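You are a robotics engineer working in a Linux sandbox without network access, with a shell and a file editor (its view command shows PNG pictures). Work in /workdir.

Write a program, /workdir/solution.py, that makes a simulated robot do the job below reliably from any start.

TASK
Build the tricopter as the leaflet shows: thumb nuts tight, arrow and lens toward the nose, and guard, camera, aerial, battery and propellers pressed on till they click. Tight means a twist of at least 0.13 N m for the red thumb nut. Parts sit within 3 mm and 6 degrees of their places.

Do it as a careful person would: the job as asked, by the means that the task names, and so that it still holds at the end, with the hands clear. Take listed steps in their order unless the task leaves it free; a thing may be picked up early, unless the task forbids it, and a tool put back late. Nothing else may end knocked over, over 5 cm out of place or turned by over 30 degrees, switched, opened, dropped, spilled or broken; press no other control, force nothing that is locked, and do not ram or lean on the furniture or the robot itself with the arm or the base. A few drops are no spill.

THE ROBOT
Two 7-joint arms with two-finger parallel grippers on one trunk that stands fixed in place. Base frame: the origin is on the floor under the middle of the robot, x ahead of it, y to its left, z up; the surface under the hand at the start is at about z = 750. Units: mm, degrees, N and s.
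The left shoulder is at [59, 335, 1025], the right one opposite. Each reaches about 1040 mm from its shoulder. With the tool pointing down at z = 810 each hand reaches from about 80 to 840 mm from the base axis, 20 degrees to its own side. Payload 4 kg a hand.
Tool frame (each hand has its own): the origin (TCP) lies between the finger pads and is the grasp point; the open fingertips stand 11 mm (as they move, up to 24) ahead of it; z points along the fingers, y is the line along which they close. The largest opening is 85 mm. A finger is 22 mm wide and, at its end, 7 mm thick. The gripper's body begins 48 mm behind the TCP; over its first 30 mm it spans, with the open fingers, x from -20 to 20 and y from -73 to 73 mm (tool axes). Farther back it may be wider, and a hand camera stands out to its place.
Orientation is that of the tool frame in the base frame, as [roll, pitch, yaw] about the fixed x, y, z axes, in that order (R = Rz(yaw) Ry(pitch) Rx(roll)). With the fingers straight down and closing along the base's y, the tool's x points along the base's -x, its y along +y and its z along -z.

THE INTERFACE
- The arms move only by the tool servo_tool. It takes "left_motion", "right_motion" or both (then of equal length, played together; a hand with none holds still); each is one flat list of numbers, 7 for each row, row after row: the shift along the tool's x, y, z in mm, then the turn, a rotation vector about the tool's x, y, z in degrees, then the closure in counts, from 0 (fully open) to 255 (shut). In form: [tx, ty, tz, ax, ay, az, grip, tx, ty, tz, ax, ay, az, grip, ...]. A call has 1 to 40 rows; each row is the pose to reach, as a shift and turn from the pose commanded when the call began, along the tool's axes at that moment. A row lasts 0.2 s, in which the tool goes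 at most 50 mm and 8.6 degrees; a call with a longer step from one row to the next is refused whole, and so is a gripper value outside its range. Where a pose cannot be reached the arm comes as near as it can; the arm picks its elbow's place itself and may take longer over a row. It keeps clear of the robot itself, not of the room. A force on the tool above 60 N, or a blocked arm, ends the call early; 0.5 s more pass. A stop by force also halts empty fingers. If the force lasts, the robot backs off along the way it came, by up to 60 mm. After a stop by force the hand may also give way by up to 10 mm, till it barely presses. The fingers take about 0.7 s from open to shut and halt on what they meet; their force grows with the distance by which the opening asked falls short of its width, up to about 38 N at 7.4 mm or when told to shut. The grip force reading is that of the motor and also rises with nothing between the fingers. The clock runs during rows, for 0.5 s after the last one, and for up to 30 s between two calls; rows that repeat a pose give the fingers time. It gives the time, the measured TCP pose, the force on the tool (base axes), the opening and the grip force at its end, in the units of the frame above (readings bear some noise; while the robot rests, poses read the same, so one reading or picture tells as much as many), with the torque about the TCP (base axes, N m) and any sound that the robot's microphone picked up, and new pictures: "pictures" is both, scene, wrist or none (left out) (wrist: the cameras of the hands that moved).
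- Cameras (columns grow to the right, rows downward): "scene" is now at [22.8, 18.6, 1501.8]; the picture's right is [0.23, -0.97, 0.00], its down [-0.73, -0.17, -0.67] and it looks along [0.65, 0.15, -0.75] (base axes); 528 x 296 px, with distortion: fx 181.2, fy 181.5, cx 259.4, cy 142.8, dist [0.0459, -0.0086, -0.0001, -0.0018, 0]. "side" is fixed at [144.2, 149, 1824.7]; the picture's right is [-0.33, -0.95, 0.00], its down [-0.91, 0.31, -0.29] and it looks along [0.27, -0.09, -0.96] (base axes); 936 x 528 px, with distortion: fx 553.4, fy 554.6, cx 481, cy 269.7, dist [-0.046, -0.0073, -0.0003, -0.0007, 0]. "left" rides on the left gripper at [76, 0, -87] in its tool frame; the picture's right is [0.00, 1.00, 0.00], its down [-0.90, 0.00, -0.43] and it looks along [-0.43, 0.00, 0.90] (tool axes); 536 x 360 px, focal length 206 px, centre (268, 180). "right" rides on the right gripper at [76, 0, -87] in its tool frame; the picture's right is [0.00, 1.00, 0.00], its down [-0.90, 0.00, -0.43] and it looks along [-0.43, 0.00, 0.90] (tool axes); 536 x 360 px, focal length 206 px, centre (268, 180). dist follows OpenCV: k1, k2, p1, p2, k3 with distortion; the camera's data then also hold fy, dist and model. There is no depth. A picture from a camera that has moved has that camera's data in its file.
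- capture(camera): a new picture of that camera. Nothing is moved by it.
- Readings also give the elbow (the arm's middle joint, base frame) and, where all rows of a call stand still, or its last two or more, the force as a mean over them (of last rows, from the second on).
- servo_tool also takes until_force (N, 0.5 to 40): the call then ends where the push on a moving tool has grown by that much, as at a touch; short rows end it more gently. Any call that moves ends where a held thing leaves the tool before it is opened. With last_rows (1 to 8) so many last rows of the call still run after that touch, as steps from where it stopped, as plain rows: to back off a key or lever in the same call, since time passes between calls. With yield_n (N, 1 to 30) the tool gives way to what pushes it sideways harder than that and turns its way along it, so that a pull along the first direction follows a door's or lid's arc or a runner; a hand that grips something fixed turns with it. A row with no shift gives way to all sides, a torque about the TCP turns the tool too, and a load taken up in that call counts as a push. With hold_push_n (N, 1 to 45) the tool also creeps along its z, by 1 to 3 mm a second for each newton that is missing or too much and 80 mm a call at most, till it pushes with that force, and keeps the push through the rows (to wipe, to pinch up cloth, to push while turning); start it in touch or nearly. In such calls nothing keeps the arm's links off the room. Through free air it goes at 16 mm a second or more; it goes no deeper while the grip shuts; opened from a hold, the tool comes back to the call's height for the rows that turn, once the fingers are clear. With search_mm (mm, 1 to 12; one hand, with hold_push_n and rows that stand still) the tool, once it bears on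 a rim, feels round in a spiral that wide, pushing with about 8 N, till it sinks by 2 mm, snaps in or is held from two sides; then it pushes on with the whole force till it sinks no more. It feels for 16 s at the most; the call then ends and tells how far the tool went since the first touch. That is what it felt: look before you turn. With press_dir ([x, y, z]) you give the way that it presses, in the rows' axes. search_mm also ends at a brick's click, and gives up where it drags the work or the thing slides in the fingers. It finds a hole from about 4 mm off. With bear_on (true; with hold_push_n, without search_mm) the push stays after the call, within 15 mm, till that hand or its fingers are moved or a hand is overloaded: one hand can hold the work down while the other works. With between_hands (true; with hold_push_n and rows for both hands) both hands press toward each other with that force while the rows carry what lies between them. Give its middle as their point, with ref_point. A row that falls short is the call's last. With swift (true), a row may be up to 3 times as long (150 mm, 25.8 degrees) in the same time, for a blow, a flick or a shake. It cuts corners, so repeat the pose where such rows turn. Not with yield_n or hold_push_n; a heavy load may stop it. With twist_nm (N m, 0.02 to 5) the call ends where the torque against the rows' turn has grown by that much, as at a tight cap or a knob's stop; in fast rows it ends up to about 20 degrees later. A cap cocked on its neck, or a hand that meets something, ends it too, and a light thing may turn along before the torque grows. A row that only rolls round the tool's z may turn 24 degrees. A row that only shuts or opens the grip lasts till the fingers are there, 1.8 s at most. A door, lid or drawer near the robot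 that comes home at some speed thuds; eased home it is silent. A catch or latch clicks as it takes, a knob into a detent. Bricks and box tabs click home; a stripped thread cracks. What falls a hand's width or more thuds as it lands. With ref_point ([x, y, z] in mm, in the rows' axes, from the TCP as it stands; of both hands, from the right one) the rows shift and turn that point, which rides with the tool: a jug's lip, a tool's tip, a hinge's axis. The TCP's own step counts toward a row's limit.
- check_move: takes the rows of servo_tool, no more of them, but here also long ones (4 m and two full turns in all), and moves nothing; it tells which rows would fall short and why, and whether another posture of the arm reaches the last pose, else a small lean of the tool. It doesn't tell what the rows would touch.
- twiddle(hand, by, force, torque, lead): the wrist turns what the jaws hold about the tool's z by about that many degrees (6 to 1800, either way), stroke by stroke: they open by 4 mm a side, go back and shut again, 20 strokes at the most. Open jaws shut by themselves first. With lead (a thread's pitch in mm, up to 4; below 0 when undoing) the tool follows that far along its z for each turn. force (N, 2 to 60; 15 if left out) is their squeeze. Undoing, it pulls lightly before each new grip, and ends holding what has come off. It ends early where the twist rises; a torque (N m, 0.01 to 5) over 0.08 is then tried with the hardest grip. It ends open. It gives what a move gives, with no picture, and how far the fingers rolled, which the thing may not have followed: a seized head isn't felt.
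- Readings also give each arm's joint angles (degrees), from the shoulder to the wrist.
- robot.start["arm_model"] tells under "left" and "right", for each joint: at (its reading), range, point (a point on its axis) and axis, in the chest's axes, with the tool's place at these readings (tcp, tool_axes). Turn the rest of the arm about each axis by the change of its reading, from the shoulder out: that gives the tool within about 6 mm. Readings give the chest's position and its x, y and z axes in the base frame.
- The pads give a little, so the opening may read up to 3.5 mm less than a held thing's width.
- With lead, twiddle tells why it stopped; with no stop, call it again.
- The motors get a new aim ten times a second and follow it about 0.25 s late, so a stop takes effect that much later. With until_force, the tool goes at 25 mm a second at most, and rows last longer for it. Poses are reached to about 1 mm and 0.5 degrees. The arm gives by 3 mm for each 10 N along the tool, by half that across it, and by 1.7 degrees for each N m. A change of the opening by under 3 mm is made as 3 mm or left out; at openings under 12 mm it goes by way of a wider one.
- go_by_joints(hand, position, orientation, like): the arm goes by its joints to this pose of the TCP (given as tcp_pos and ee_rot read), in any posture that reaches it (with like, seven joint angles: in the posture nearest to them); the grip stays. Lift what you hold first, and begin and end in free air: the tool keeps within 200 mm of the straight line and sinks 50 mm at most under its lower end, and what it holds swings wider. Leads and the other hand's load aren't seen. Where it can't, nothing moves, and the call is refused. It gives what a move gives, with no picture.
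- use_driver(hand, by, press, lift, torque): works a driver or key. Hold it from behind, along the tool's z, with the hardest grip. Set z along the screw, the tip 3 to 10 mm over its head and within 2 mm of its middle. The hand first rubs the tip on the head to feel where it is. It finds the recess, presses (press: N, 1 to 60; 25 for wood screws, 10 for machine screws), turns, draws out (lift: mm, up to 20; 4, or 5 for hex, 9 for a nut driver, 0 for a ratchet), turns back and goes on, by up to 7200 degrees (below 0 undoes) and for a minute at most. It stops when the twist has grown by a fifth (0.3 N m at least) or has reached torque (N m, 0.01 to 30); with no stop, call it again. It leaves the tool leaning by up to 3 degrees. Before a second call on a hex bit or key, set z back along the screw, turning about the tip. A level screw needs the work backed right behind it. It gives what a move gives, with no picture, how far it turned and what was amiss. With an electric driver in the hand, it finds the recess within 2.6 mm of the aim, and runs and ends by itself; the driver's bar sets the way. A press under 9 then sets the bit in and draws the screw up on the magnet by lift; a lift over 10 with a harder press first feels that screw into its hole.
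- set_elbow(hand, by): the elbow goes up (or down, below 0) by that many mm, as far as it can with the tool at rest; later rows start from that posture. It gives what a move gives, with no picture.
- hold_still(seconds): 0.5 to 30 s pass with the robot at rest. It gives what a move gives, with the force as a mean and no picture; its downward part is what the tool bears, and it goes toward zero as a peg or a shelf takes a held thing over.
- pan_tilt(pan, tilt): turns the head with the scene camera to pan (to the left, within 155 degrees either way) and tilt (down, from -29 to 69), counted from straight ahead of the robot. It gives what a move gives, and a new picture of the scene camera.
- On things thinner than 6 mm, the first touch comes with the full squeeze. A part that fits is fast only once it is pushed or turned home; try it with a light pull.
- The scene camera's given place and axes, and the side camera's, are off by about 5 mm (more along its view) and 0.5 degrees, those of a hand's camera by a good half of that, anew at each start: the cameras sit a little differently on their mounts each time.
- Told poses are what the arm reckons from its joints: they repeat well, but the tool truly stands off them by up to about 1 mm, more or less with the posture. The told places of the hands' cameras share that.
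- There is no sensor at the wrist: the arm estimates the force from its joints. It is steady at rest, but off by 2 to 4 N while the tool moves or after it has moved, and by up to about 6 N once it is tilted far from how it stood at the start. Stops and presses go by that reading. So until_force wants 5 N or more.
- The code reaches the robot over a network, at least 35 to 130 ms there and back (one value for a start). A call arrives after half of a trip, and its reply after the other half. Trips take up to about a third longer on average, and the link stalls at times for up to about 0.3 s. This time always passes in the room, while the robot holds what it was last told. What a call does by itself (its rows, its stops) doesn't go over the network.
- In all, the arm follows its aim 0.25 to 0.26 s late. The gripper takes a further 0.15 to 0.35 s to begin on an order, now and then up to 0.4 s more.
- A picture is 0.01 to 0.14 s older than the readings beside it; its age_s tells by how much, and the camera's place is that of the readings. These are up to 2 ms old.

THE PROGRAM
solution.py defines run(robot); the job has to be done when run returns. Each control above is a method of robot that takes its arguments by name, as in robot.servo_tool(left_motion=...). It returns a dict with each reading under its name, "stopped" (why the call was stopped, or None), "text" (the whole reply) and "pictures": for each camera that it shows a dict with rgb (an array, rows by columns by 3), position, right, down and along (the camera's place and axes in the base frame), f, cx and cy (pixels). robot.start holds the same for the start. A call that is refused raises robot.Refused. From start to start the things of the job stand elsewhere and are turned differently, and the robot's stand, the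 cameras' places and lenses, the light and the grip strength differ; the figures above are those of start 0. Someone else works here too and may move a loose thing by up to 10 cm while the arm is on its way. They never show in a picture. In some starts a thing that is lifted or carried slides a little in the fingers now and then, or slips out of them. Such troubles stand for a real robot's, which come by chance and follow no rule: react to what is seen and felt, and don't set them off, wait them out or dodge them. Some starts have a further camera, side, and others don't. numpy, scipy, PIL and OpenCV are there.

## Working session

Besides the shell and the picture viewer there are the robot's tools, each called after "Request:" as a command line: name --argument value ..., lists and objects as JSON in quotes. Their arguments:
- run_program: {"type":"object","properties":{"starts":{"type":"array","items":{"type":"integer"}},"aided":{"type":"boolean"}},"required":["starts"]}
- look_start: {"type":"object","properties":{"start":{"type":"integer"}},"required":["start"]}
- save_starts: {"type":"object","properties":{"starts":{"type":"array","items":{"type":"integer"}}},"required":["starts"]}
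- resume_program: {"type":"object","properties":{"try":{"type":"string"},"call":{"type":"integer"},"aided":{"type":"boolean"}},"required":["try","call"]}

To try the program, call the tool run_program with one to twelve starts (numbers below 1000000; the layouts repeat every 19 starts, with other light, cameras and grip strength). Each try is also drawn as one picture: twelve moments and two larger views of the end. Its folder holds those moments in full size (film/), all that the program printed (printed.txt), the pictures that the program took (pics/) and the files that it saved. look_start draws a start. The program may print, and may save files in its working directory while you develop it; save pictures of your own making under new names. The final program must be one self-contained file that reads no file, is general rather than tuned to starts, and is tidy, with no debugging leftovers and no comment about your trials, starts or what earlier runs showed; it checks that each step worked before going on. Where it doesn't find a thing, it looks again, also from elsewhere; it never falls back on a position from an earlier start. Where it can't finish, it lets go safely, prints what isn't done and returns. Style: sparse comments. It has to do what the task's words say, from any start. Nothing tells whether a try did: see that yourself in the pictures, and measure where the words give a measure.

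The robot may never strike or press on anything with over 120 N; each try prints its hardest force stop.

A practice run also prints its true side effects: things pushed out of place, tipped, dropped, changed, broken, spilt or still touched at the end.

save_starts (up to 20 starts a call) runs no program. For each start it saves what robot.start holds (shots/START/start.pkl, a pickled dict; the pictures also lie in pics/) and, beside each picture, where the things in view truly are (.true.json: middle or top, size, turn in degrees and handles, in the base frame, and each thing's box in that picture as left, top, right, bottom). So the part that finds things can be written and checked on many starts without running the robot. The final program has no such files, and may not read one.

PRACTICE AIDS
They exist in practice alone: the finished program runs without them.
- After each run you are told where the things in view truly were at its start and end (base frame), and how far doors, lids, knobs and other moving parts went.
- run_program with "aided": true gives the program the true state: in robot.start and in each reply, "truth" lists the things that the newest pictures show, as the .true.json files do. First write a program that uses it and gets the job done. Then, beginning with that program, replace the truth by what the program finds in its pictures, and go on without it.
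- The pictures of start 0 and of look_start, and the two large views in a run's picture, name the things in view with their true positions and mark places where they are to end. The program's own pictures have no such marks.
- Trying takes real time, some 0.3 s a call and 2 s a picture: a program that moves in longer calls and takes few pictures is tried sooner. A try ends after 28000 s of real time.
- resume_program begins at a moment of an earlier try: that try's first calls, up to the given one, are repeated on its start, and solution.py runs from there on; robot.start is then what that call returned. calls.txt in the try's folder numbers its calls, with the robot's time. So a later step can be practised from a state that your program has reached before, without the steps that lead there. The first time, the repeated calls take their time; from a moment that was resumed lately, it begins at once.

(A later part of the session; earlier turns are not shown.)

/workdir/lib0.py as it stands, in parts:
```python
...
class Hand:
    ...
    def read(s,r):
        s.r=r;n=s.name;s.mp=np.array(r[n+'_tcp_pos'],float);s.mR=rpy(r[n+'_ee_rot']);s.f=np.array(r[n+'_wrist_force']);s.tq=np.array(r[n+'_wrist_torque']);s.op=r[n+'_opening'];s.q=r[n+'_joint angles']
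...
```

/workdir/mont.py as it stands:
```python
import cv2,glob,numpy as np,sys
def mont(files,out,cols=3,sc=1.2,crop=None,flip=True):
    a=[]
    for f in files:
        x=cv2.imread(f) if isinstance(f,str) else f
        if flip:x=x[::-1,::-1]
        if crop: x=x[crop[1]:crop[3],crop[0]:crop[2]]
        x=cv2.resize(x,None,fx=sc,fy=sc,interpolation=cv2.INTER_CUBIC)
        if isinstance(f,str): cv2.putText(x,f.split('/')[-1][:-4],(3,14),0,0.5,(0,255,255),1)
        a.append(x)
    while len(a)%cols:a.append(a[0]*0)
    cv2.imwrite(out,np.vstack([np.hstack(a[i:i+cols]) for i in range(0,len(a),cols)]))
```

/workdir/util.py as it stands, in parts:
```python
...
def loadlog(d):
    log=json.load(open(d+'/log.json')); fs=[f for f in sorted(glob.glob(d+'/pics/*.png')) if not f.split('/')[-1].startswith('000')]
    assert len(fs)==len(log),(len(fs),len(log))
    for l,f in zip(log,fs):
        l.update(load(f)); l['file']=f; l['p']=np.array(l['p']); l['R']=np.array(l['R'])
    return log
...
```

View /tmp/a.png

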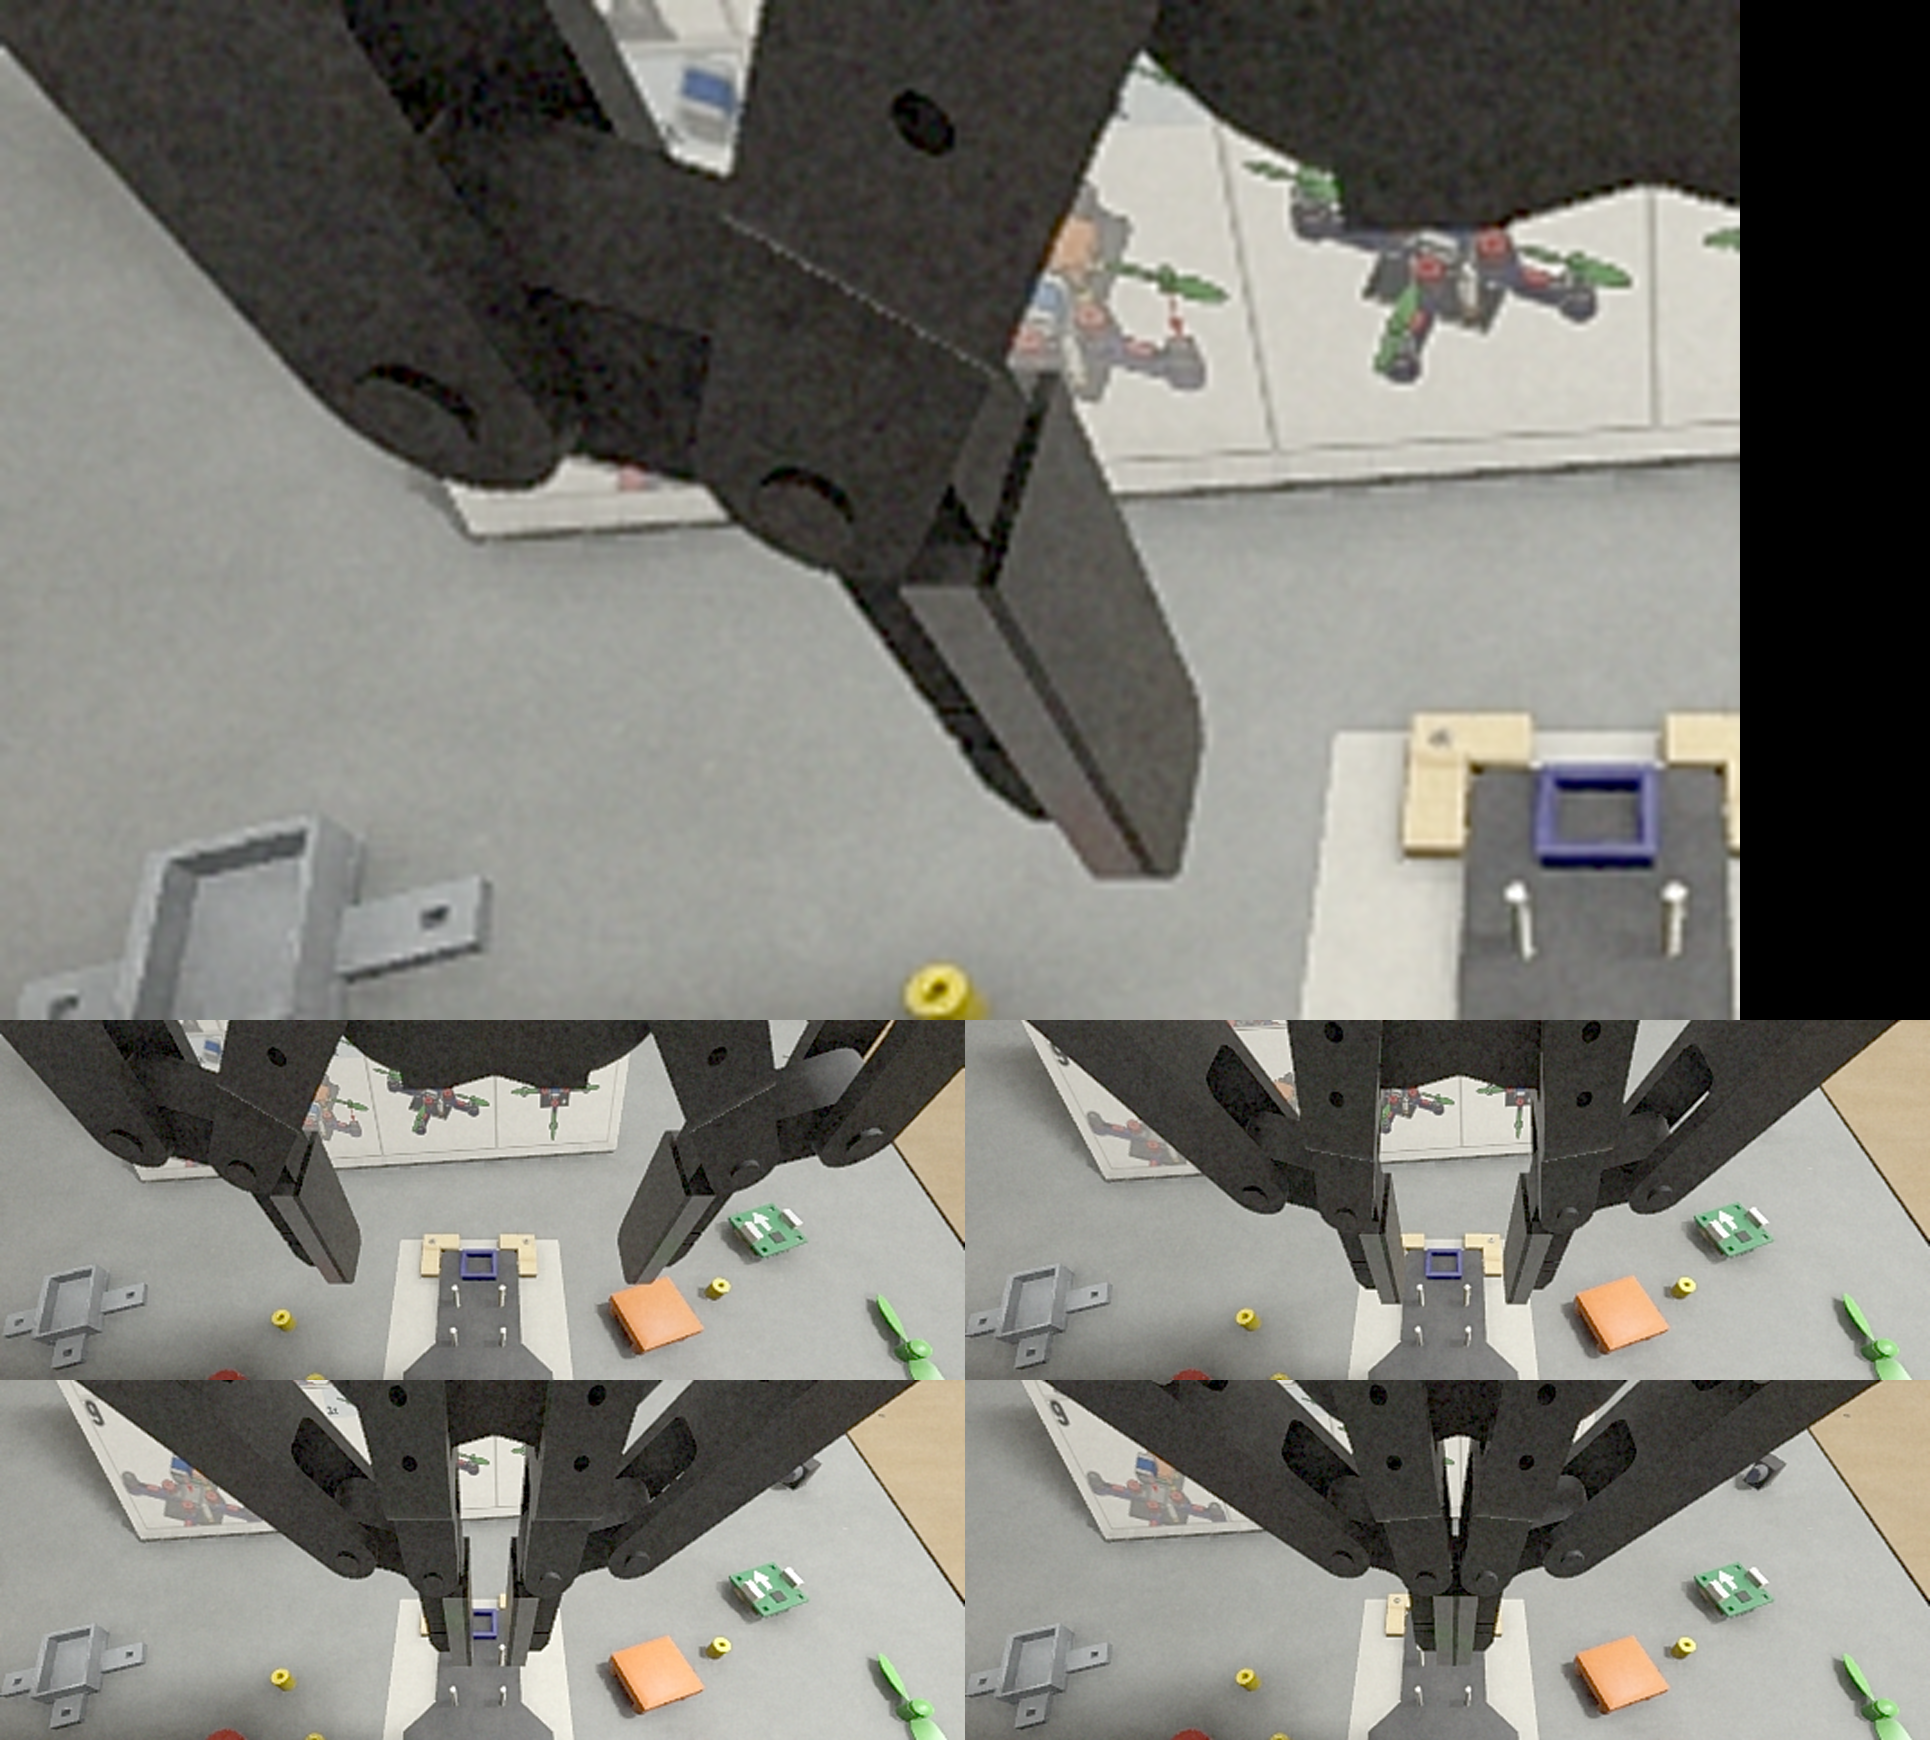

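```bash
cd /workdir; mkdir -p src; cat > src/a_geom.py <<'E'
import itertools

import cv2
import numpy as np
from scipy.spatial import ConvexHull
from scipy.spatial.transform import Rotation

TABLE = 750.0
X, Y, Z = np.eye(3)


# ---------------------------------------------------------------- poses

def turn(vector):
    return Rotation.from_rotvec(np.asarray(vector, float), degrees=True).as_matrix()


def turn_of(rotation):
    return Rotation.from_matrix(rotation[:3, :3]).as_rotvec(degrees=True)


def pose(position=(0, 0, 0), rotation=np.eye(3)):
    T = np.eye(4)
    T[:3, :3], T[:3, 3] = rotation, position
    return T


def flat(x, y, z, yaw=0.0):
    return pose((x, y, z), turn(Z * yaw))


def shifted(T, by):
    return pose(T[:3, 3] + by, T[:3, :3])


def inv(T):
    return pose(-T[:3, :3].T @ T[:3, 3], T[:3, :3].T)


def apply(T, points):
    return np.asarray(points, float) @ T[:3, :3].T + T[:3, 3]


def heading(vector):
    return np.degrees(np.arctan2(vector[1], vector[0]))


def yaw_of(T):
    return heading(T[:3, 0])


def lean_of(T):
    return np.degrees(np.arccos(np.clip(T[2, 2], -1, 1)))


def wrap(angle, period=360.0):
    return (angle + period / 2) % period - period / 2


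def norm(v):
    return np.linalg.norm(v, axis=-1)


def unit(v):
    v = np.asarray(v, float)
    return v / np.maximum(norm(v), 1e-9)[..., None]


def ramp(value, low, high):
    return np.clip((value - low) / (high - low), 0, 1)


def rectangle(x0, x1, y0, y1):
    return np.array([(x0, y0), (x1, y0), (x1, y1), (x0, y1)], float)


def square(x, y, side):
    return rectangle(x - side / 2, x + side / 2, y - side / 2, y + side / 2)


def circle(x, y, r, n=12):
    a = np.arange(n) * 2 * np.pi / n
    return np.c_[x + r * np.cos(a), y + r * np.sin(a)]


def lifted(outline, *heights):
    return np.vstack([np.c_[outline, np.full(len(outline), z)] for z in heights])


def hull_planes(corners):
    planes = ConvexHull(corners).equations
    return planes[np.unique(planes.round(3) + 0.0, axis=0, return_index=True)[1]]
E
cat > src/b_shape.py <<'E'


# ---------------------------------------------------------------- shapes

HUES = {'red': (358, 14), 'orange': (20, 11), 'brass': (40, 14), 'yellow': (53, 12), 'lime': (106, 22),
        'green': (143, 22), 'blue': (220, 16), 'navy': (243, 24)}
INKS = list(HUES) + ['dark', 'light', 'any']


class Shape:
    """A part as convex solids, with sample points on its edges and its coloured faces."""

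    def __init__(self, pitch=1.5):
        self.pitch, self.solids, self.rims, self.faces = pitch, [], [], []

    def count(self, length):
        return max(2, int(round(length / self.pitch)))

    def rim(self, points, along, face1, face2, out, ink, radius=0.0, crease=False):
        columns = [np.broadcast_to(c, points.shape) for c in (points, along, face1, face2, out)]
        self.rims.append(np.c_[np.hstack(columns), np.tile([INKS.index(ink), radius, crease], (len(points), 1))])

    def line(self, a, b, face1, face2, out, ink, radius=0.0, crease=False, inset=0.6):
        a, b = np.asarray(a, float), np.asarray(b, float)
        along, n = unit(b - a), self.count(norm(b - a))
        inset = min(inset, norm(b - a) / 4)
        points = np.linspace(a + along * inset, b - along * inset, 2 * n + 1)[1::2]
        self.rim(points, along, face1, face2, out, ink, radius, crease)

    def face(self, outline, z, ink, holes=()):
        low, high = outline.min(0), outline.max(0)
        step = max(1.5, np.sqrt(np.prod(high - low) / 40))
        axes = [np.linspace(a, b, 2 * self.count((b - a) * self.pitch / step) + 1)[1::2] for a, b in zip(low, high)]
        depth = lambda poly, p: cv2.pointPolygonTest(np.float32(poly), p, True)
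        points = [p for p in itertools.product(*axes)
                  if depth(outline, p) > 0.7 and all(depth(h, p) < -0.7 for h in holes)]
        if points:
            self.skin(lifted(np.array(points), z), Z, ink)

    def skin(self, points, normal, ink):
        self.faces.append(np.c_[points, np.broadcast_to(normal, points.shape), np.full(len(points), INKS.index(ink))])

    def wall(self, a, b, z0, z1, ink, crease=False):
        n = unit(np.cross(np.r_[b, 0] - np.r_[a, 0], Z))
        self.line([*a, z1], [*b, z1], Z, n, n + Z, ink, crease=crease)
        self.line([*a, z0], [*b, z0], -Z, n, n - Z, ink)
        return n

    def prism(self, outline, z0, z1, ink=None, crease=False, solid=True):
        if solid:
            self.solids.append(lifted(outline, z0, z1))
        if ink:
            normals = [self.wall(a, b, z0, z1, ink, crease) for a, b in zip(outline, np.roll(outline, -1, 0))]
            for p, n1, n2 in zip(outline, normals, np.roll(normals, 1, 0)):
                if z1 - z0 > 4:
                    self.line([*p, z0], [*p, z1], n1, n2, n1 + n2, ink)

    def mark(self, outline, z, ink):
        for a, b in zip(outline, np.roll(outline, -1, 0)):
            self.line([*a, z], [*b, z], Z, Z, unit(np.cross(np.r_[b - a, 0], Z)), ink)

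    def ring(self, x, y, r, z, ink, facing=0, crease=False):
        points = lifted(circle(x, y, r, max(10, self.count(2 * np.pi * r))), z)
        radial = unit(points - [x, y, z])
        faces = (Z * facing, radial) if facing else (Z, Z)
        self.rim(points, np.cross(Z, radial), *faces, radial + Z * facing, ink, crease=crease)

    def rod(self, x, y, r, z0, z1, ink=None, ends=(-1, 1), crease=False):
        self.solids.append(lifted(circle(x, y, r), z0, z1))
        if ink:
            for end in ends:
                self.ring(x, y, r, z1 if end > 0 else z0, ink, end, crease and end > 0)
            for side in (-r, r):
                self.line([x, y, z0], [x, y, z1], 0 * Z, 0 * Z, 0 * Z, ink, side)

    def add(self, other, T):
        R = T[:3, :3]
        self.solids += [apply(T, s) for s in other.solids]
        for e in other.rims:
            self.rims.append(np.c_[apply(T, e[:, :3]), (e[:, 3:15].reshape(-1, 4, 3) @ R.T).reshape(-1, 12), e[:, 15:]])
        self.faces += [np.c_[apply(T, s[:, :3]), s[:, 3:6] @ R.T, s[:, 6]] for s in other.faces]

    def done(self):
        self.edges = np.vstack(self.rims or [np.zeros((0, 18))])
        self.paint = np.vstack(self.faces or [np.zeros((0, 7))])
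        self.corners = np.vstack(self.solids or [self.edges[:, :3]])
        self.centre = (self.corners.min(0) + self.corners.max(0)) / 2
        self.radius = norm(self.corners - self.centre).max()
        planes = [hull_planes(s) for s in self.solids]
        self.first = np.cumsum([0] + [len(p) for p in planes])[:-1]
        self.planes = np.vstack(planes or [np.zeros((0, 4))])
        return self

    def hides(self, T, points, eye, margin):
        """Which points are hidden from the eye by this shape at T, grown by margin."""
        hidden = np.zeros(len(points), bool)
        back = inv(T)
        p, e = apply(back, points), apply(back, eye)
        ray = e - p
        share = np.clip(((self.centre - p) * ray).sum(1) / (ray * ray).sum(1), 0, 1)
        near = norm(p + ray * share[:, None] - self.centre) < self.radius + max(margin, 0)
        if near.any() and len(self.planes):
            height = p[near] @ self.planes[:, :3].T + self.planes[:, 3] - margin
            slope = ray[near] @ self.planes[:, :3].T
            t = -height / np.where(abs(slope) < 1e-9, 1e-9, slope)
            enter = np.maximum.reduceat(np.where(slope <= -1e-9, t, 0.0), self.first, axis=1)
            leave = np.minimum.reduceat(np.where(slope > -1e-9, t, 1.0), self.first, axis=1)
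            hidden[near] = (np.maximum(enter, 0) < np.minimum(leave, 1)).any(1)
        return hidden

    def distance(self, T, points):
        """A lower bound of each point's distance from the shape at T."""
        height = apply(inv(T), points) @ self.planes[:, :3].T + self.planes[:, 3]
        return np.maximum.reduceat(height, self.first, axis=1).min(1)
E
cat > src/d_vision.py <<'E'


# ---------------------------------------------------------------- seeing

def likeness(rgb, ink):
    """How well colours (1 is the table's grey) match an ink, from 0 to 1."""
    name = INKS[ink]
    top, low = rgb.max(-1), rgb.min(-1)
    if name in HUES:
        r, g, b = np.moveaxis(rgb, -1, 0)
        hue = np.degrees(np.arctan2(np.sqrt(3) * (g - b), 2 * r - g - b))
        centre, width = HUES[name]
        return ramp(abs(wrap(hue - centre)), 1.7 * width, 0.8 * width) * ramp((top - low) / (top + 0.08), 0.1, 0.28)
    if name == 'dark':
        return ramp(top, 0.85, 0.55)
    pale = ramp((top - low) / (top + 0.08), 0.35, 0.2)
    return pale * ramp(low, 0.7, 1.2) if name == 'light' else pale


class View:
    """A picture, its camera's pose, and the things known to stand in the way of sight."""

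    def __init__(self, rgb, camera, lens, blockers=()):
        self.camera, self.lens, self.blockers = camera, lens, list(blockers)
        self.rgb = np.float32(rgb)
        lower = self.rgb[:self.rgb.shape[0] * 2 // 3:3, ::3].reshape(-1, 3)
        pale = lower[(np.ptp(lower, axis=1) < 0.25 * lower.max(1)) & (lower.min(1) > 50) & (lower.max(1) < 245)]
        if len(pale) > 200:
            self.rgb /= np.float32(np.median(pale / pale.mean(1)[:, None], axis=0) * np.median(pale.mean(1)))
        else:
            self.rgb /= 128
        self.size = np.array(rgb.shape[1::-1])
        self.cache = {}

    @property
    def eye(self):
        return self.camera[:3, 3]

    def project(self, points):
        p = (points - self.eye) @ self.camera[:3, :3]
        return p[..., :2] / np.maximum(p[..., 2:], 1.0) * self.lens[0] + self.lens[1:]

    def on_level(self, pixels, z):
        pixels = np.asarray(pixels, float)
        ray = np.concatenate([(pixels - self.lens[1:]) / self.lens[0], np.ones_like(pixels[..., :1])], -1)
        ray = ray @ self.camera[:3, :3].T
        return self.eye + ray * (z - self.eye[2]) / np.minimum(ray[..., 2:], -1e-3)

    def sample(self, pixels):
        return cv2.remap(self.rgb, np.float32(pixels), None, cv2.INTER_CUBIC, borderMode=cv2.BORDER_REPLICATE)

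    def sees(self, points, others=(), border=3):
        pixels = self.project(points)
        seen = ((pixels > border) & (pixels < self.size - 1 - border)).all(1)
        for shape, T, margin in self.blockers + list(others):
            if seen.any():
                seen[seen] = ~shape.hides(T, points[seen], self.eye, margin)
        return seen

    def ink_map(self, ink):
        if ink not in self.cache:
            self.cache[ink] = np.float32(likeness(cv2.GaussianBlur(self.rgb, (0, 0), 0.6), ink))
        return self.cache[ink]

    def edge_maps(self):
        if 'edges' not in self.cache:
            smooth = np.sqrt(np.maximum(cv2.GaussianBlur(self.rgb, (0, 0), 0.7), 0) + 0.05)
            gx, gy = (cv2.Sobel(smooth, cv2.CV_32F, *d, scale=1 / 8) for d in ((1, 0), (0, 1)))
            maps = []
            for a in np.arange(8) * np.pi / 8:
                across, along = (norm(gx * np.cos(b) + gy * np.sin(b)) for b in (a, a + np.pi / 2))
                strength = np.float32(ramp(across - along, 0.008, 0.05))
                maps.append(cv2.GaussianBlur(cv2.dilate(strength, np.ones((2, 2))), (2 * 2 + 1,) * 2, 0.9))
            self.cache['edges'] = np.array(maps)
        return self.cache['edges']


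def outline_in(view, shape, T, others=()):
    """The shape's edge points that the view shows: points, pixels, outward normals, inks and their numbers."""
    e, R = shape.edges, T[:3, :3]
    points = apply(T, e[:, :3])
    along, face1, face2, out = (e[:, k:k + 3] @ R.T for k in (3, 6, 9, 12))
    sight = unit(view.eye - points)
    side = unit(np.cross(along, sight)) * e[:, 16:17]
    points, out = points + side, out + side
    front1, front2 = (face1 * sight).sum(1) > 0, (face2 * sight).sum(1) > 0
    marked = (face1 == face2).all(1)
    crease = front1 & front2 & ~marked
    keep = np.where(e[:, 16] != 0, abs((along * sight).sum(1)) < 0.97,
                    (front1 != front2) | (marked & ((face1 * sight).sum(1) > 0.3)) | (crease & (e[:, 17] > 0)))
    keep[keep] = view.sees(points[keep], [*others, (shape, T, -0.25)])
    points, along, out = points[keep], along[keep], out[keep]
    pixels = view.project(points)
    normal = unit(view.project(points + 0.1 * along) - pixels)[:, ::-1] * [1, -1]
    normal *= np.where(((view.project(points + 0.1 * out) - pixels) * normal).sum(1) < 0, -1, 1)[:, None]
    inks = np.where(crease[keep], INKS.index('any'), e[keep, 15]).astype(int)
    return points, pixels, normal, inks, np.flatnonzero(keep)


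def find_edges(view, pixels, normal, inks, reach):
    """For each point, the offset along its normal to the best fitting edge in the picture, and that edge's merit."""
    steps = np.arange(-np.ceil(reach) - 2, np.ceil(reach) + 2.1, 0.5)
    line = pixels[:, None] + normal[:, None] * steps[:, None]
    aside = (normal[:, ::-1] * [0.6, -0.6])[:, None]
    profile = np.maximum((view.sample(line - aside) + view.sample(line + aside)) / 2, 0)
    slope = norm(profile[:, 2:] - profile[:, :-2])
    before, here, after = slope[:, 1:-3], slope[:, 2:-2], slope[:, 3:-1]
    inner, outer = profile[:, :-6], profile[:, 6:]
    level = (inner.mean(-1) + outer.mean(-1)) / 2 + 0.15
    merit = ramp(here / level, 0.05, 0.3) * (0.7 + 0.3 * ramp(here / level, 0.3, 1.2))
    for ink in np.unique(inks):
        rows = inks == ink
        if INKS[ink] in HUES:
            merit[rows] *= (0.1 + 0.9 * likeness(inner[rows], ink)) * (1 - 0.7 * likeness(outer[rows], ink))
        elif INKS[ink] != 'any':
            rise = (outer[rows].mean(-1) - inner[rows].mean(-1)) / level[rows]
            merit[rows] *= ramp(rise if INKS[ink] == 'dark' else -rise, 0.0, 0.25)
    merit *= (here >= before) & (here > after)
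    offset = steps[3:-3] + 0.25 * np.clip((before - after) / np.minimum(before - 2 * here + after, -1e-6), -1, 1)
    best = (merit * np.exp(-0.5 * (offset / reach) ** 2)).argmax(1)
    rows = np.arange(len(pixels))
    return offset[rows, best], merit[rows, best]


def paint_match(view, shape, T, others=()):
    points = apply(T, shape.paint[:, :3])
    keep = ((shape.paint[:, 3:6] @ T[:3, :3].T) * unit(view.eye - points)).sum(1) > 0.2
    keep[keep] = view.sees(points[keep], [*others, (shape, T, -0.25)])
    return view.project(points[keep]), shape.paint[keep, 6].astype(int)


class Fit:
    def __init__(self, T, edges=0.0, colour=0.0, count=0, spread=None):
        self.T, self.edges, self.colour, self.count = T, edges, colour, count
        self.spread = np.full(6, 99.0) if spread is None else spread
        self.score = edges * (0.4 + 0.6 * colour) * min(1.0, count / 20)


def refine(shape, T, views, slack, others=(), reaches=(4, 3, 2, 1.5, 1.5), prior=None):
    """Move the shape till its edges lie on the pictures' edges. slack: the play in shift (mm) and turn (degrees)."""
    prior = T if prior is None else prior
    stiffness = np.diag(1 / np.asarray(slack, float) ** 2)
    for reach in reaches:
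        rows, offsets, merits = [], [], []
        for view in views:
            points, pixels, normal, inks, _ = outline_in(view, shape, T, others)
            if len(points):
                offset, merit = find_edges(view, pixels, normal, inks, reach)
                gain = np.stack([((view.project(points + 0.01 * a) - pixels) * normal).sum(1) / 0.01
                                 for a in (X, Y, Z)], 1)
                rows.append(np.c_[gain, np.radians(np.cross(points - T[:3, 3], gain))])
                offsets.append(offset)
                merits.append(merit)
        if not rows:
            return Fit(T)
        J, offset, merit = np.vstack(rows), np.concatenate(offsets), np.concatenate(merits)
        drift = np.r_[T[:3, 3] - prior[:3, 3], turn_of(T[:3, :3] @ prior[:3, :3].T)]
        step = np.zeros(6)
        for width in (reach, reach / 2, reach / 3, reach / 3):
            weight = merit / (1 + ((offset - J @ step) / width) ** 2) ** 2
            firmness = J.T @ (J * weight[:, None]) + stiffness
            step = np.linalg.solve(firmness, J.T @ (weight * offset) - stiffness @ drift)
        T = pose(T[:3, 3] + step[:3], turn(step[3:]) @ T[:3, :3])
    edges = np.mean(ramp(merit, 0.05, 0.4) * ramp(abs(offset - J @ step), 1.3, 0.6))
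    colours = []
    for view in views:
        pixels, inks = paint_match(view, shape, T, others)
        colours += [view.ink_map(ink)[v, u] for (u, v), ink in zip(np.rint(pixels).astype(int), inks)]
    colour = np.mean(colours) if colours else 1.0
    return Fit(T, edges, colour, len(merit), np.sqrt(np.diag(np.linalg.inv(firmness))))
E
cat > dev.py <<'E'
import sys,glob,json,pickle,time
from scipy.optimize import least_squares
for _f in sorted(glob.glob('/workdir/src/[a-z]_*.py')): exec(compile(open(_f).read(),_f,'exec'))
import util
from mont import mont
np.set_printoptions(precision=2,suppress=True,linewidth=160)
NOM=pose([76.29,0,-87.14],np.array([[0,-0.90267,-0.43036],[1,0,0],[0,-0.43036,0.90267]]))
def cam_of(c):
    U,_,V=np.linalg.svd(np.stack([c['right'],c['down'],c['along']],1));return pose(c['position'],U@V)
def draw(view,items,sc=3,box=None,others=(),gamma=0.8):
    im=(np.clip(view.rgb/2,0,1)**gamma*255).astype(np.uint8)[:,:,::-1]
    im=cv2.resize(im,None,fx=sc,fy=sc,interpolation=cv2.INTER_CUBIC)
    for shape,T in items:
        P,px,n,inks,_=outline_in(view,shape,T,others)
        if not len(P):continue
        off,m=find_edges(view,px,n,inks,1.5)
        for p,o,mm in zip(px,off,m):
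            cv2.circle(im,tuple(np.rint(((p+0.5)*sc-0.5)*16).astype(int)),14,(0,255,0) if mm>0.2 and abs(o)<0.8 else (255,0,255),-1,cv2.LINE_AA,4)
    if box is not None:
        c,h=box;c=(np.asarray(c)+0.5)*sc;im=cv2.getRectSubPix(im,(int(2*h*sc),int(2*h*sc)),tuple(np.rint(c)-0.5))
    return im
def geofit(build,params,free,groups,iters=(3,2,1.5,1.5),verbose=True):
    """groups: list of (T, [views], slack); refines the named params together with the poses."""
    params=dict(params);counts=[];orig=Shape.count
    def mk(p,rec=False):
        it=iter(counts)
        def cnt(self,l):
            if rec: counts.append(orig(self,l));return counts[-1]
            return next(it)
        Shape.count=cnt;s=build(**p);Shape.count=orig;return s
    s=mk(params,True);Ts=[g[0] for g in groups];p0=dict(params)
    for reach in iters:
        s=mk(params);D=[(mk({**params,k:params[k]+0.02}).edges-s.edges)/0.02 for k in free]
        rows=[];o=[];m=[];n=len(free)+6*len(groups)
        for gi,(T0,views,slack) in enumerate(groups):
            T=Ts[gi]
            for v in views:
                P,px,nr,inks,idx=outline_in(v,s,T)
                if not len(P):continue
                off,me=find_edges(v,px,nr,inks,reach)
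                gain=np.stack([((v.project(P+0.01*a)-px)*nr).sum(1)/0.01 for a in (X,Y,Z)],1)
                J=np.zeros((len(P),n))
                for k,d in enumerate(D):
                    J[:,k]=((d[idx,:3]@T[:3,:3].T)*gain).sum(1)+d[idx,16]*np.sign(s.edges[idx,16])*norm(gain)
                J[:,len(free)+6*gi:len(free)+6*gi+6]=np.c_[gain,np.radians(np.cross(P-T[:3,3],gain))]
                rows.append(J);o.append(off);m.append(me)
        J=np.vstack(rows);o=np.concatenate(o);m=np.concatenate(m)
        K=np.diag(1/np.r_[np.full(len(free),1.5),np.concatenate([g[2] for g in groups])]**2)
        dr=np.r_[[params[k]-p0[k] for k in free],np.concatenate([np.r_[T[:3,3]-g[0][:3,3],turn_of(T[:3,:3]@g[0][:3,:3].T)] for T,g in zip(Ts,groups)])]
        st=np.zeros(n)
        for w in (reach,reach/2,reach/3,reach/3):
            W=m/(1+((o-J@st)/w)**2)**2;H=J.T@(J*W[:,None])+K;st=np.linalg.solve(H,J.T@(W*o)-K@dr)
        for k,name in enumerate(free):params[name]+=st[k]
        for gi in range(len(groups)):
            x=st[len(free)+6*gi:][:6];Ts[gi]=pose(Ts[gi][:3,3]+x[:3],turn(x[3:])@Ts[gi][:3,:3])
    sd=np.sqrt(np.diag(np.linalg.inv(H)))*0.5
    if verbose:print(' '.join(f'{k}={params[k]:.2f}({sd[i]:.2f})' for i,k in enumerate(free)),'inl',np.mean((m>0.2)&(abs(o-J@st)<0.7)).round(2))
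    return params,Ts
E
cat > src/c_parts.py <<'E'


# ---------------------------------------------------------------- the gripper and the parts

def finger_reach(opening):
    """How far the fingertips stand ahead of the TCP."""
    return np.sqrt(57.5 ** 2 - (opening / 2 - 5.7) ** 2) - 33.2


def gripper(opening, cache={}):
    key = round(opening * 2) / 2
    if key not in cache:
        s, half, tip = Shape(), key / 2, finger_reach(key)
        knuckle, swing = np.array([half + 7.7, tip - 44.5]), np.radians(45 * (1 - key / 85))
        elbow = np.array([30.6 + 31.8 * np.cos(swing + 0.13 - 0.26), -83 + 31.8 * np.sin(swing - 0.13)])
        heel = knuckle + [18, -6.5]
        blob = lambda centre, r, width: [(x, *p) for p in circle(*centre, r, 8) for x in (-width, width)]
        pieces = [[(x, y, z) for x in (-11, 11) for y in (half, half + 7.5) for z in (tip - 38, tip)],
                  [(x, *p) for x in (-7.5, 7.5) for p in ((half + 5, tip - 1), (half + 9, tip - 2),
                                                          (half + 14, tip - 10), (half + 15, tip - 40),
                                                          (half + 5, tip - 40))],
                  blob(knuckle, 6.5, 19.5) + blob((13.2, -77), 7.5, 19.5),
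                  blob(knuckle, 6.5, 14) + blob(heel, 6.5, 14),
                  blob(heel, 6.5, 14) + blob(elbow, 10, 14)]
        s.solids = [np.array(piece, float) * [1, side, 1] for piece in pieces for side in (-1, 1)]
        s.solids.append(np.r_[lifted(rectangle(-31, 31, -20, 20), -63), lifted(circle(0, 0, 39), -80, -150)])
        cache[key] = s.done()
    return cache[key]
E
cat > fr.py <<'E'
exec(open('dev.py').read())
def frame(top=3.,hw=50.,nw=30.,sx=22.,nx=44.,x0=-50.,x1=124.,cx=107.2,cl=12.7,cw=12.8,cz=9.5,p0=41.8,p1=73.9,py=16.,pr=1.5,pz=25.,st=37.2,sr=2.4,sz=19.5,kk=17.,kr=2.,kz=10.,bx=-36.,by=-32.,br=2.5,bz=10.5,wall=3.):
    s=Shape(2.0)
    s.prism(np.array([(x0,-hw),(sx,-hw),(nx,-nw),(nx,nw),(sx,hw),(x0,hw)]),0,top)
    s.prism(rectangle(nx-5,x1,-nw,nw),0,top)
    for sg in (1,-1):
        path=np.array([(-22,-hw),(sx,-hw),(nx,-nw),(98,-nw)])*[1,sg]
        path=path[::sg]
        for a,b in zip(path,path[1:]): s.wall(a,b,0,top,'dark')
        for x in (p0,p1): s.rod(x,sg*py,pr,top,pz,'light',ends=())
        s.prism(rectangle(-64,-24,*sorted((sg*51,sg*64.5))),0,5.5)
        s.prism(rectangle(-64,-51,*sorted((sg*22,sg*51))),0,5.5)
        s.prism(rectangle(100,137.5,*sorted((sg*30.5,sg*44))),0,5.5)
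        s.prism(rectangle(124.5,137.5,*sorted((sg*16,sg*31))),0,5.5)
    s.wall((x0,20),(x0,-20),0,top,'dark');s.wall((x1,-14),(x1,14),0,top,'dark')
    for d in ((0,1),(0,-1),(-1,0)):
        s.rod(d[0]*st,d[1]*st,sr,top,sz,'light',ends=());s.rod(d[0]*kk,d[1]*kk,kr,top,kz)
    s.rod(bx,by,br,top,bz,'brass',ends=(1,))
    s.prism(rectangle(cx-cl,cx+cl,-cw,cw),top,cz,'navy')
    s.face(rectangle(-45,20,-45,45),top,'dark')
    return s.done()
if __name__=='__main__':
  log=util.loadlog('runs/004_start0');F=frame();cal={}
  for hand in ('left','right'):
    Ls=[l for l in log if l['hand']==hand and l['tag']=='frame']
    x=np.array([1.86,0.11,0.44,0.12,0.16,-0.2,0,-0.5,-0.5]) if hand=='left' else np.array([0,0,0,0,0,0,0,-.5,-.5])
    T=flat(501.7,29.9,751,0.08)
    def views(x): return [View(l['rgb'],cam_of(l)@pose(x[:3],turn(x[3:6])),np.array([206.5,268,180])+x[6:],[(gripper(85),cam_of(l)@inv(NOM),2.)]) for l in Ls]
    for it in range(4):
        V=views(x);fits=[refine(F,T,[v],[3,3,3,1,1,1],reaches=(8,6,4,3,2,1.5,1.5) if it==0 else (3,2,1.5,1.5)) for v in V]
        obs=[]
        for v,f in zip(V,fits):
            P,px,n,inks,_=outline_in(v,F,f.T);o,m=find_edges(v,px,n,inks,1.5);obs.append((apply(inv(f.T),P),px+n*o[:,None],n,m))
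        def res(y):
            Tn=pose(T[:3,3]+y[9:12],turn([0,0,y[12]])@T[:3,:3]);r=[]
            for v,l,(P,q,n,m) in zip(V,Ls,obs):
                v.camera=cam_of(l)@pose(y[:3],turn(y[3:6]));v.lens=np.array([206.5,268,180])+y[6:9]
                r.append(((v.project(apply(Tn,P))-q)*n).sum(1)*m)
            return np.r_[np.concatenate(r),(y[6:9]-[0,-.5,-.5])*100]
        s=least_squares(res,np.r_[x,0,0,0,0],loss='soft_l1',f_scale=0.4);x=s.x[:9];T=pose(T[:3,3]+s.x[9:12],turn([0,0,s.x[12]])@T[:3,:3])
    print(hand,x,T[:3,3],yaw_of(T),np.median(abs(s.fun)))
    for f,l in zip(fits,Ls):print((f.T[:3,3]-T[:3,3]),turn_of(f.T@inv(T)),round(f.edges,2),f.count,l['q'])
    cal[hand]=x
    p={k:v for k,v in zip(frame.__code__.co_varnames,frame.__defaults__)}
    geofit(frame,p,[k for k in p if k not in('hw','kk','kr','kz','wall','pz','sz','top')],[(f.T,[v],[.5,.5,.5,.1,.1,.1]) for f,v in zip(fits,V)])
    if hand=='left': mont([draw(V[i],[(F,fits[i].T)]) for i in (9,13)],'/tmp/a.png',1,1,(0,200,1608,1000))
  pickle.dump(cal,open('cal0.pkl','wb'))
E
time python3 fr.py
```

```text
left [ 1.72  0.19  1.07  0.19  0.24 -0.14 -0.   -0.5  -0.5 ] [501.82  29.88 751.22] 0.07946698319723487 0.21474639773139648
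[ 0.01  0.02 -0.13] [ 0.59 -0.37  0.07] 0.82 331 [12.6, 53.4, -39.8, 79.6, 36.4, 59.9, 120.8]
[-0.08  0.06 -0.13] [-0.05 -0.52 -0.17] 0.9 302 [16.8, 49.8, -29.2, 81.2, 26.6, 56.0, 82.6]
[ 0.13 -0.2   0.34] [-0.72 -0.21  0.  ] 0.97 329 [22.5, 46.8, -18.0, 83.2, 16.2, 52.7, 44.8]
[ 0.01  0.   -0.12] [-0.41  0.03  0.08] 0.95 364 [29.8, 45.0, -6.3, 84.6, 5.6, 50.7, 7.1]
[-0.18 -0.01 -0.23] [ 0.15 -0.28  0.  ] 0.96 293 [37.4, 44.8, 5.5, 84.6, -5.2, 51.0, -30.1]
[-0.02  0.01 -0.1 ] [ 0.17 -0.16  0.16] 0.73 321 [44.6, 45.9, 17.3, 83.7, -15.7, 52.7, -67.6]
[ 0.11 -0.1  -0.38] [0.14 0.   0.16] 0.58 334 [50.4, 48.3, 28.7, 82.2, -25.6, 55.9, -105.2]
[ 0.05 -0.12 -0.36] [ 0.06 -0.08  0.16] 0.58 323 [51.4, 48.7, 27.9, 85.8, -26.5, 51.9, -104.9]
[-0.32  0.07 -0.35] [ 0.09 -0.13 -0.02] 0.89 246 [37.9, 45.2, 4.3, 88.4, -4.0, 46.4, -32.2]
[-0.26  0.03  0.08] [-0.35 -0.05 -0.04] 0.91 316 [22.1, 47.7, -20.0, 86.9, 19.3, 48.9, 41.2]
[ 0.09 -0.11 -0.17] [ 0.24 -0.11 -0.03] 0.84 342 [11.8, 54.7, -41.7, 83.6, 40.3, 57.0, 116.2]
[ 0.14 -0.07  0.07] [ 0.24 -0.08  0.03] 0.77 327 [11.7, 59.7, -41.6, 70.8, 39.8, 63.3, 123.8]
[ 0.1  -0.15  0.34] [-0.48 -0.19 -0.07] 0.95 321 [19.7, 53.2, -21.0, 74.5, 20.2, 56.0, 45.8]
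[-0.29 -0.01 -0.34] [-0.17 -0.03 -0.02] 0.92 356 [32.7, 50.4, 1.7, 76.2, -1.7, 53.3, -30.4]
[-0.17  0.43 -0.2 ] [ 0.11  0.04 -0.11] 0.82 349 [47.1, 71.0, -3.4, 40.7, 28.6, 99.9, 37.6]
[-0.38  0.02 -0.09] [ 0.07 -0.27 -0.07] 0.86 352 [38.8, 40.1, -10.3, 110.0, 75.3, 28.5, 66.5]
nw=29.96(0.02) sx=21.98(0.07) nx=44.00(0.07) x0=-49.97(0.04) x1=123.93(0.07) cx=107.57(0.05) cl=12.40(0.03) cw=13.01(0.03) cz=9.43(0.07) p0=42.02(0.04) p1=74.13(0.05) py=16.06(0.02) pr=1.80(0.01) st=37.12(0.03) sr=2.47(0.02) bx=-36.16(0.07) by=-31.94(0.06) br=2.96(0.04) bz=10.32(0.17) inl 0.87
right [ 1.31  1.48  0.26  0.18  0.25 -0.28 -0.   -0.5  -0.5 ] [501.21  30.32 751.05] 0.29219380767967007 0.2533974026920874
[ 0.12 -0.2  -0.26] [ 0.65 -0.26  0.11] 0.82 331 [15.9, 58.7, -46.2, 72.1, 42.5, 66.2, 115.3]
[ 0.07  0.11 -0.25] [ 0.24 -0.47 -0.2 ] 0.89 296 [13.7, 62.5, -55.4, 71.5, 50.7, 70.5, 155.4]
[ 0.08 -0.03  0.04] [-0.34  0.23  0.1 ] 0.91 307 [10.2, 88.2, -103.7, 72.8, 92.6, 103.4, 175.5]
[ 0.1  -0.03  0.01] [-0.36  0.23  0.12] 0.91 305 [10.2, 88.2, -103.7, 72.8, 92.6, 103.4, 175.5]
[ 0.06 -0.    0.03] [-0.37  0.17  0.09] 0.91 307 [10.2, 88.2, -103.7, 72.8, 92.6, 103.4, 175.5]
[ 0.1  -0.02  0.  ] [-0.36  0.23  0.11] 0.91 305 [10.2, 88.2, -103.7, 72.8, 92.6, 103.4, 175.5]
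[ 0.31 -0.28 -0.18] [-0.23 -0.03  0.17] 0.59 337 [6.8, 84.2, -97.0, 75.5, 86.3, 98.4, 7.0]
[ 0.16 -0.2  -0.07] [0.28 0.08 0.13] 0.61 322 [6.4, 85.6, -95.6, 79.2, 86.8, 96.5, 4.0]
[-0.21  0.02 -0.17] [ 0.17 -0.13  0.  ] 0.89 246 [7.5, 84.2, -93.5, 79.5, 84.9, 94.5, -87.3]
[ 0.09  0.19 -0.2 ] [-0.2  -0.05 -0.05] 0.86 313 [8.8, 81.6, -89.1, 76.2, 81.9, 91.2, -175.0]
[-0.31  0.16 -0.33] [ 0.52 -0.13  0.18] 0.84 336 [71.5, 72.2, 79.3, 79.2, -70.5, 83.1, -175.2]
[-0.5  -0.38 -0.03] [ 0.61 -0.09  0.22] 0.79 335 [66.4, 84.4, 98.0, 70.5, -87.4, 99.2, -175.4]
[-0.07  0.03  0.21] [-0.61 -0.14  0.11] 0.95 319 [64.9, 83.4, 95.9, 66.1, -86.3, 98.3, -88.2]
[-0.63 -0.06 -0.41] [-0.01  0.01  0.08] 0.9 358 [66.4, 83.2, 96.0, 70.1, -85.5, 98.0, 4.5]
[-0.17  0.03 -0.08] [ 0.   -0.15 -0.08] 0.83 353 [56.2, 70.7, 72.8, 100.6, -103.5, 97.2, -47.9]
[ 0.02  0.19 -0.34] [ 0.01 -0.25 -0.01] 0.83 352 [92.8, 73.1, 83.5, 104.8, -81.3, 50.2, -167.4]
nw=29.93(0.02) sx=22.00(0.07) nx=43.98(0.08) x0=-49.90(0.04) x1=124.07(0.09) cx=107.67(0.06) cl=12.25(0.04) cw=13.01(0.03) cz=9.53(0.08) p0=42.20(0.04) p1=74.32(0.06) py=16.05(0.02) pr=1.79(0.02) st=37.12(0.03) sr=2.52(0.02) bx=-36.08(0.08) by=-32.01(0.07) br=2.99(0.05) bz=10.27(0.21) inl 0.87
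real	0m19.287s
user	0m18.252s
sys	0m0.539s
```

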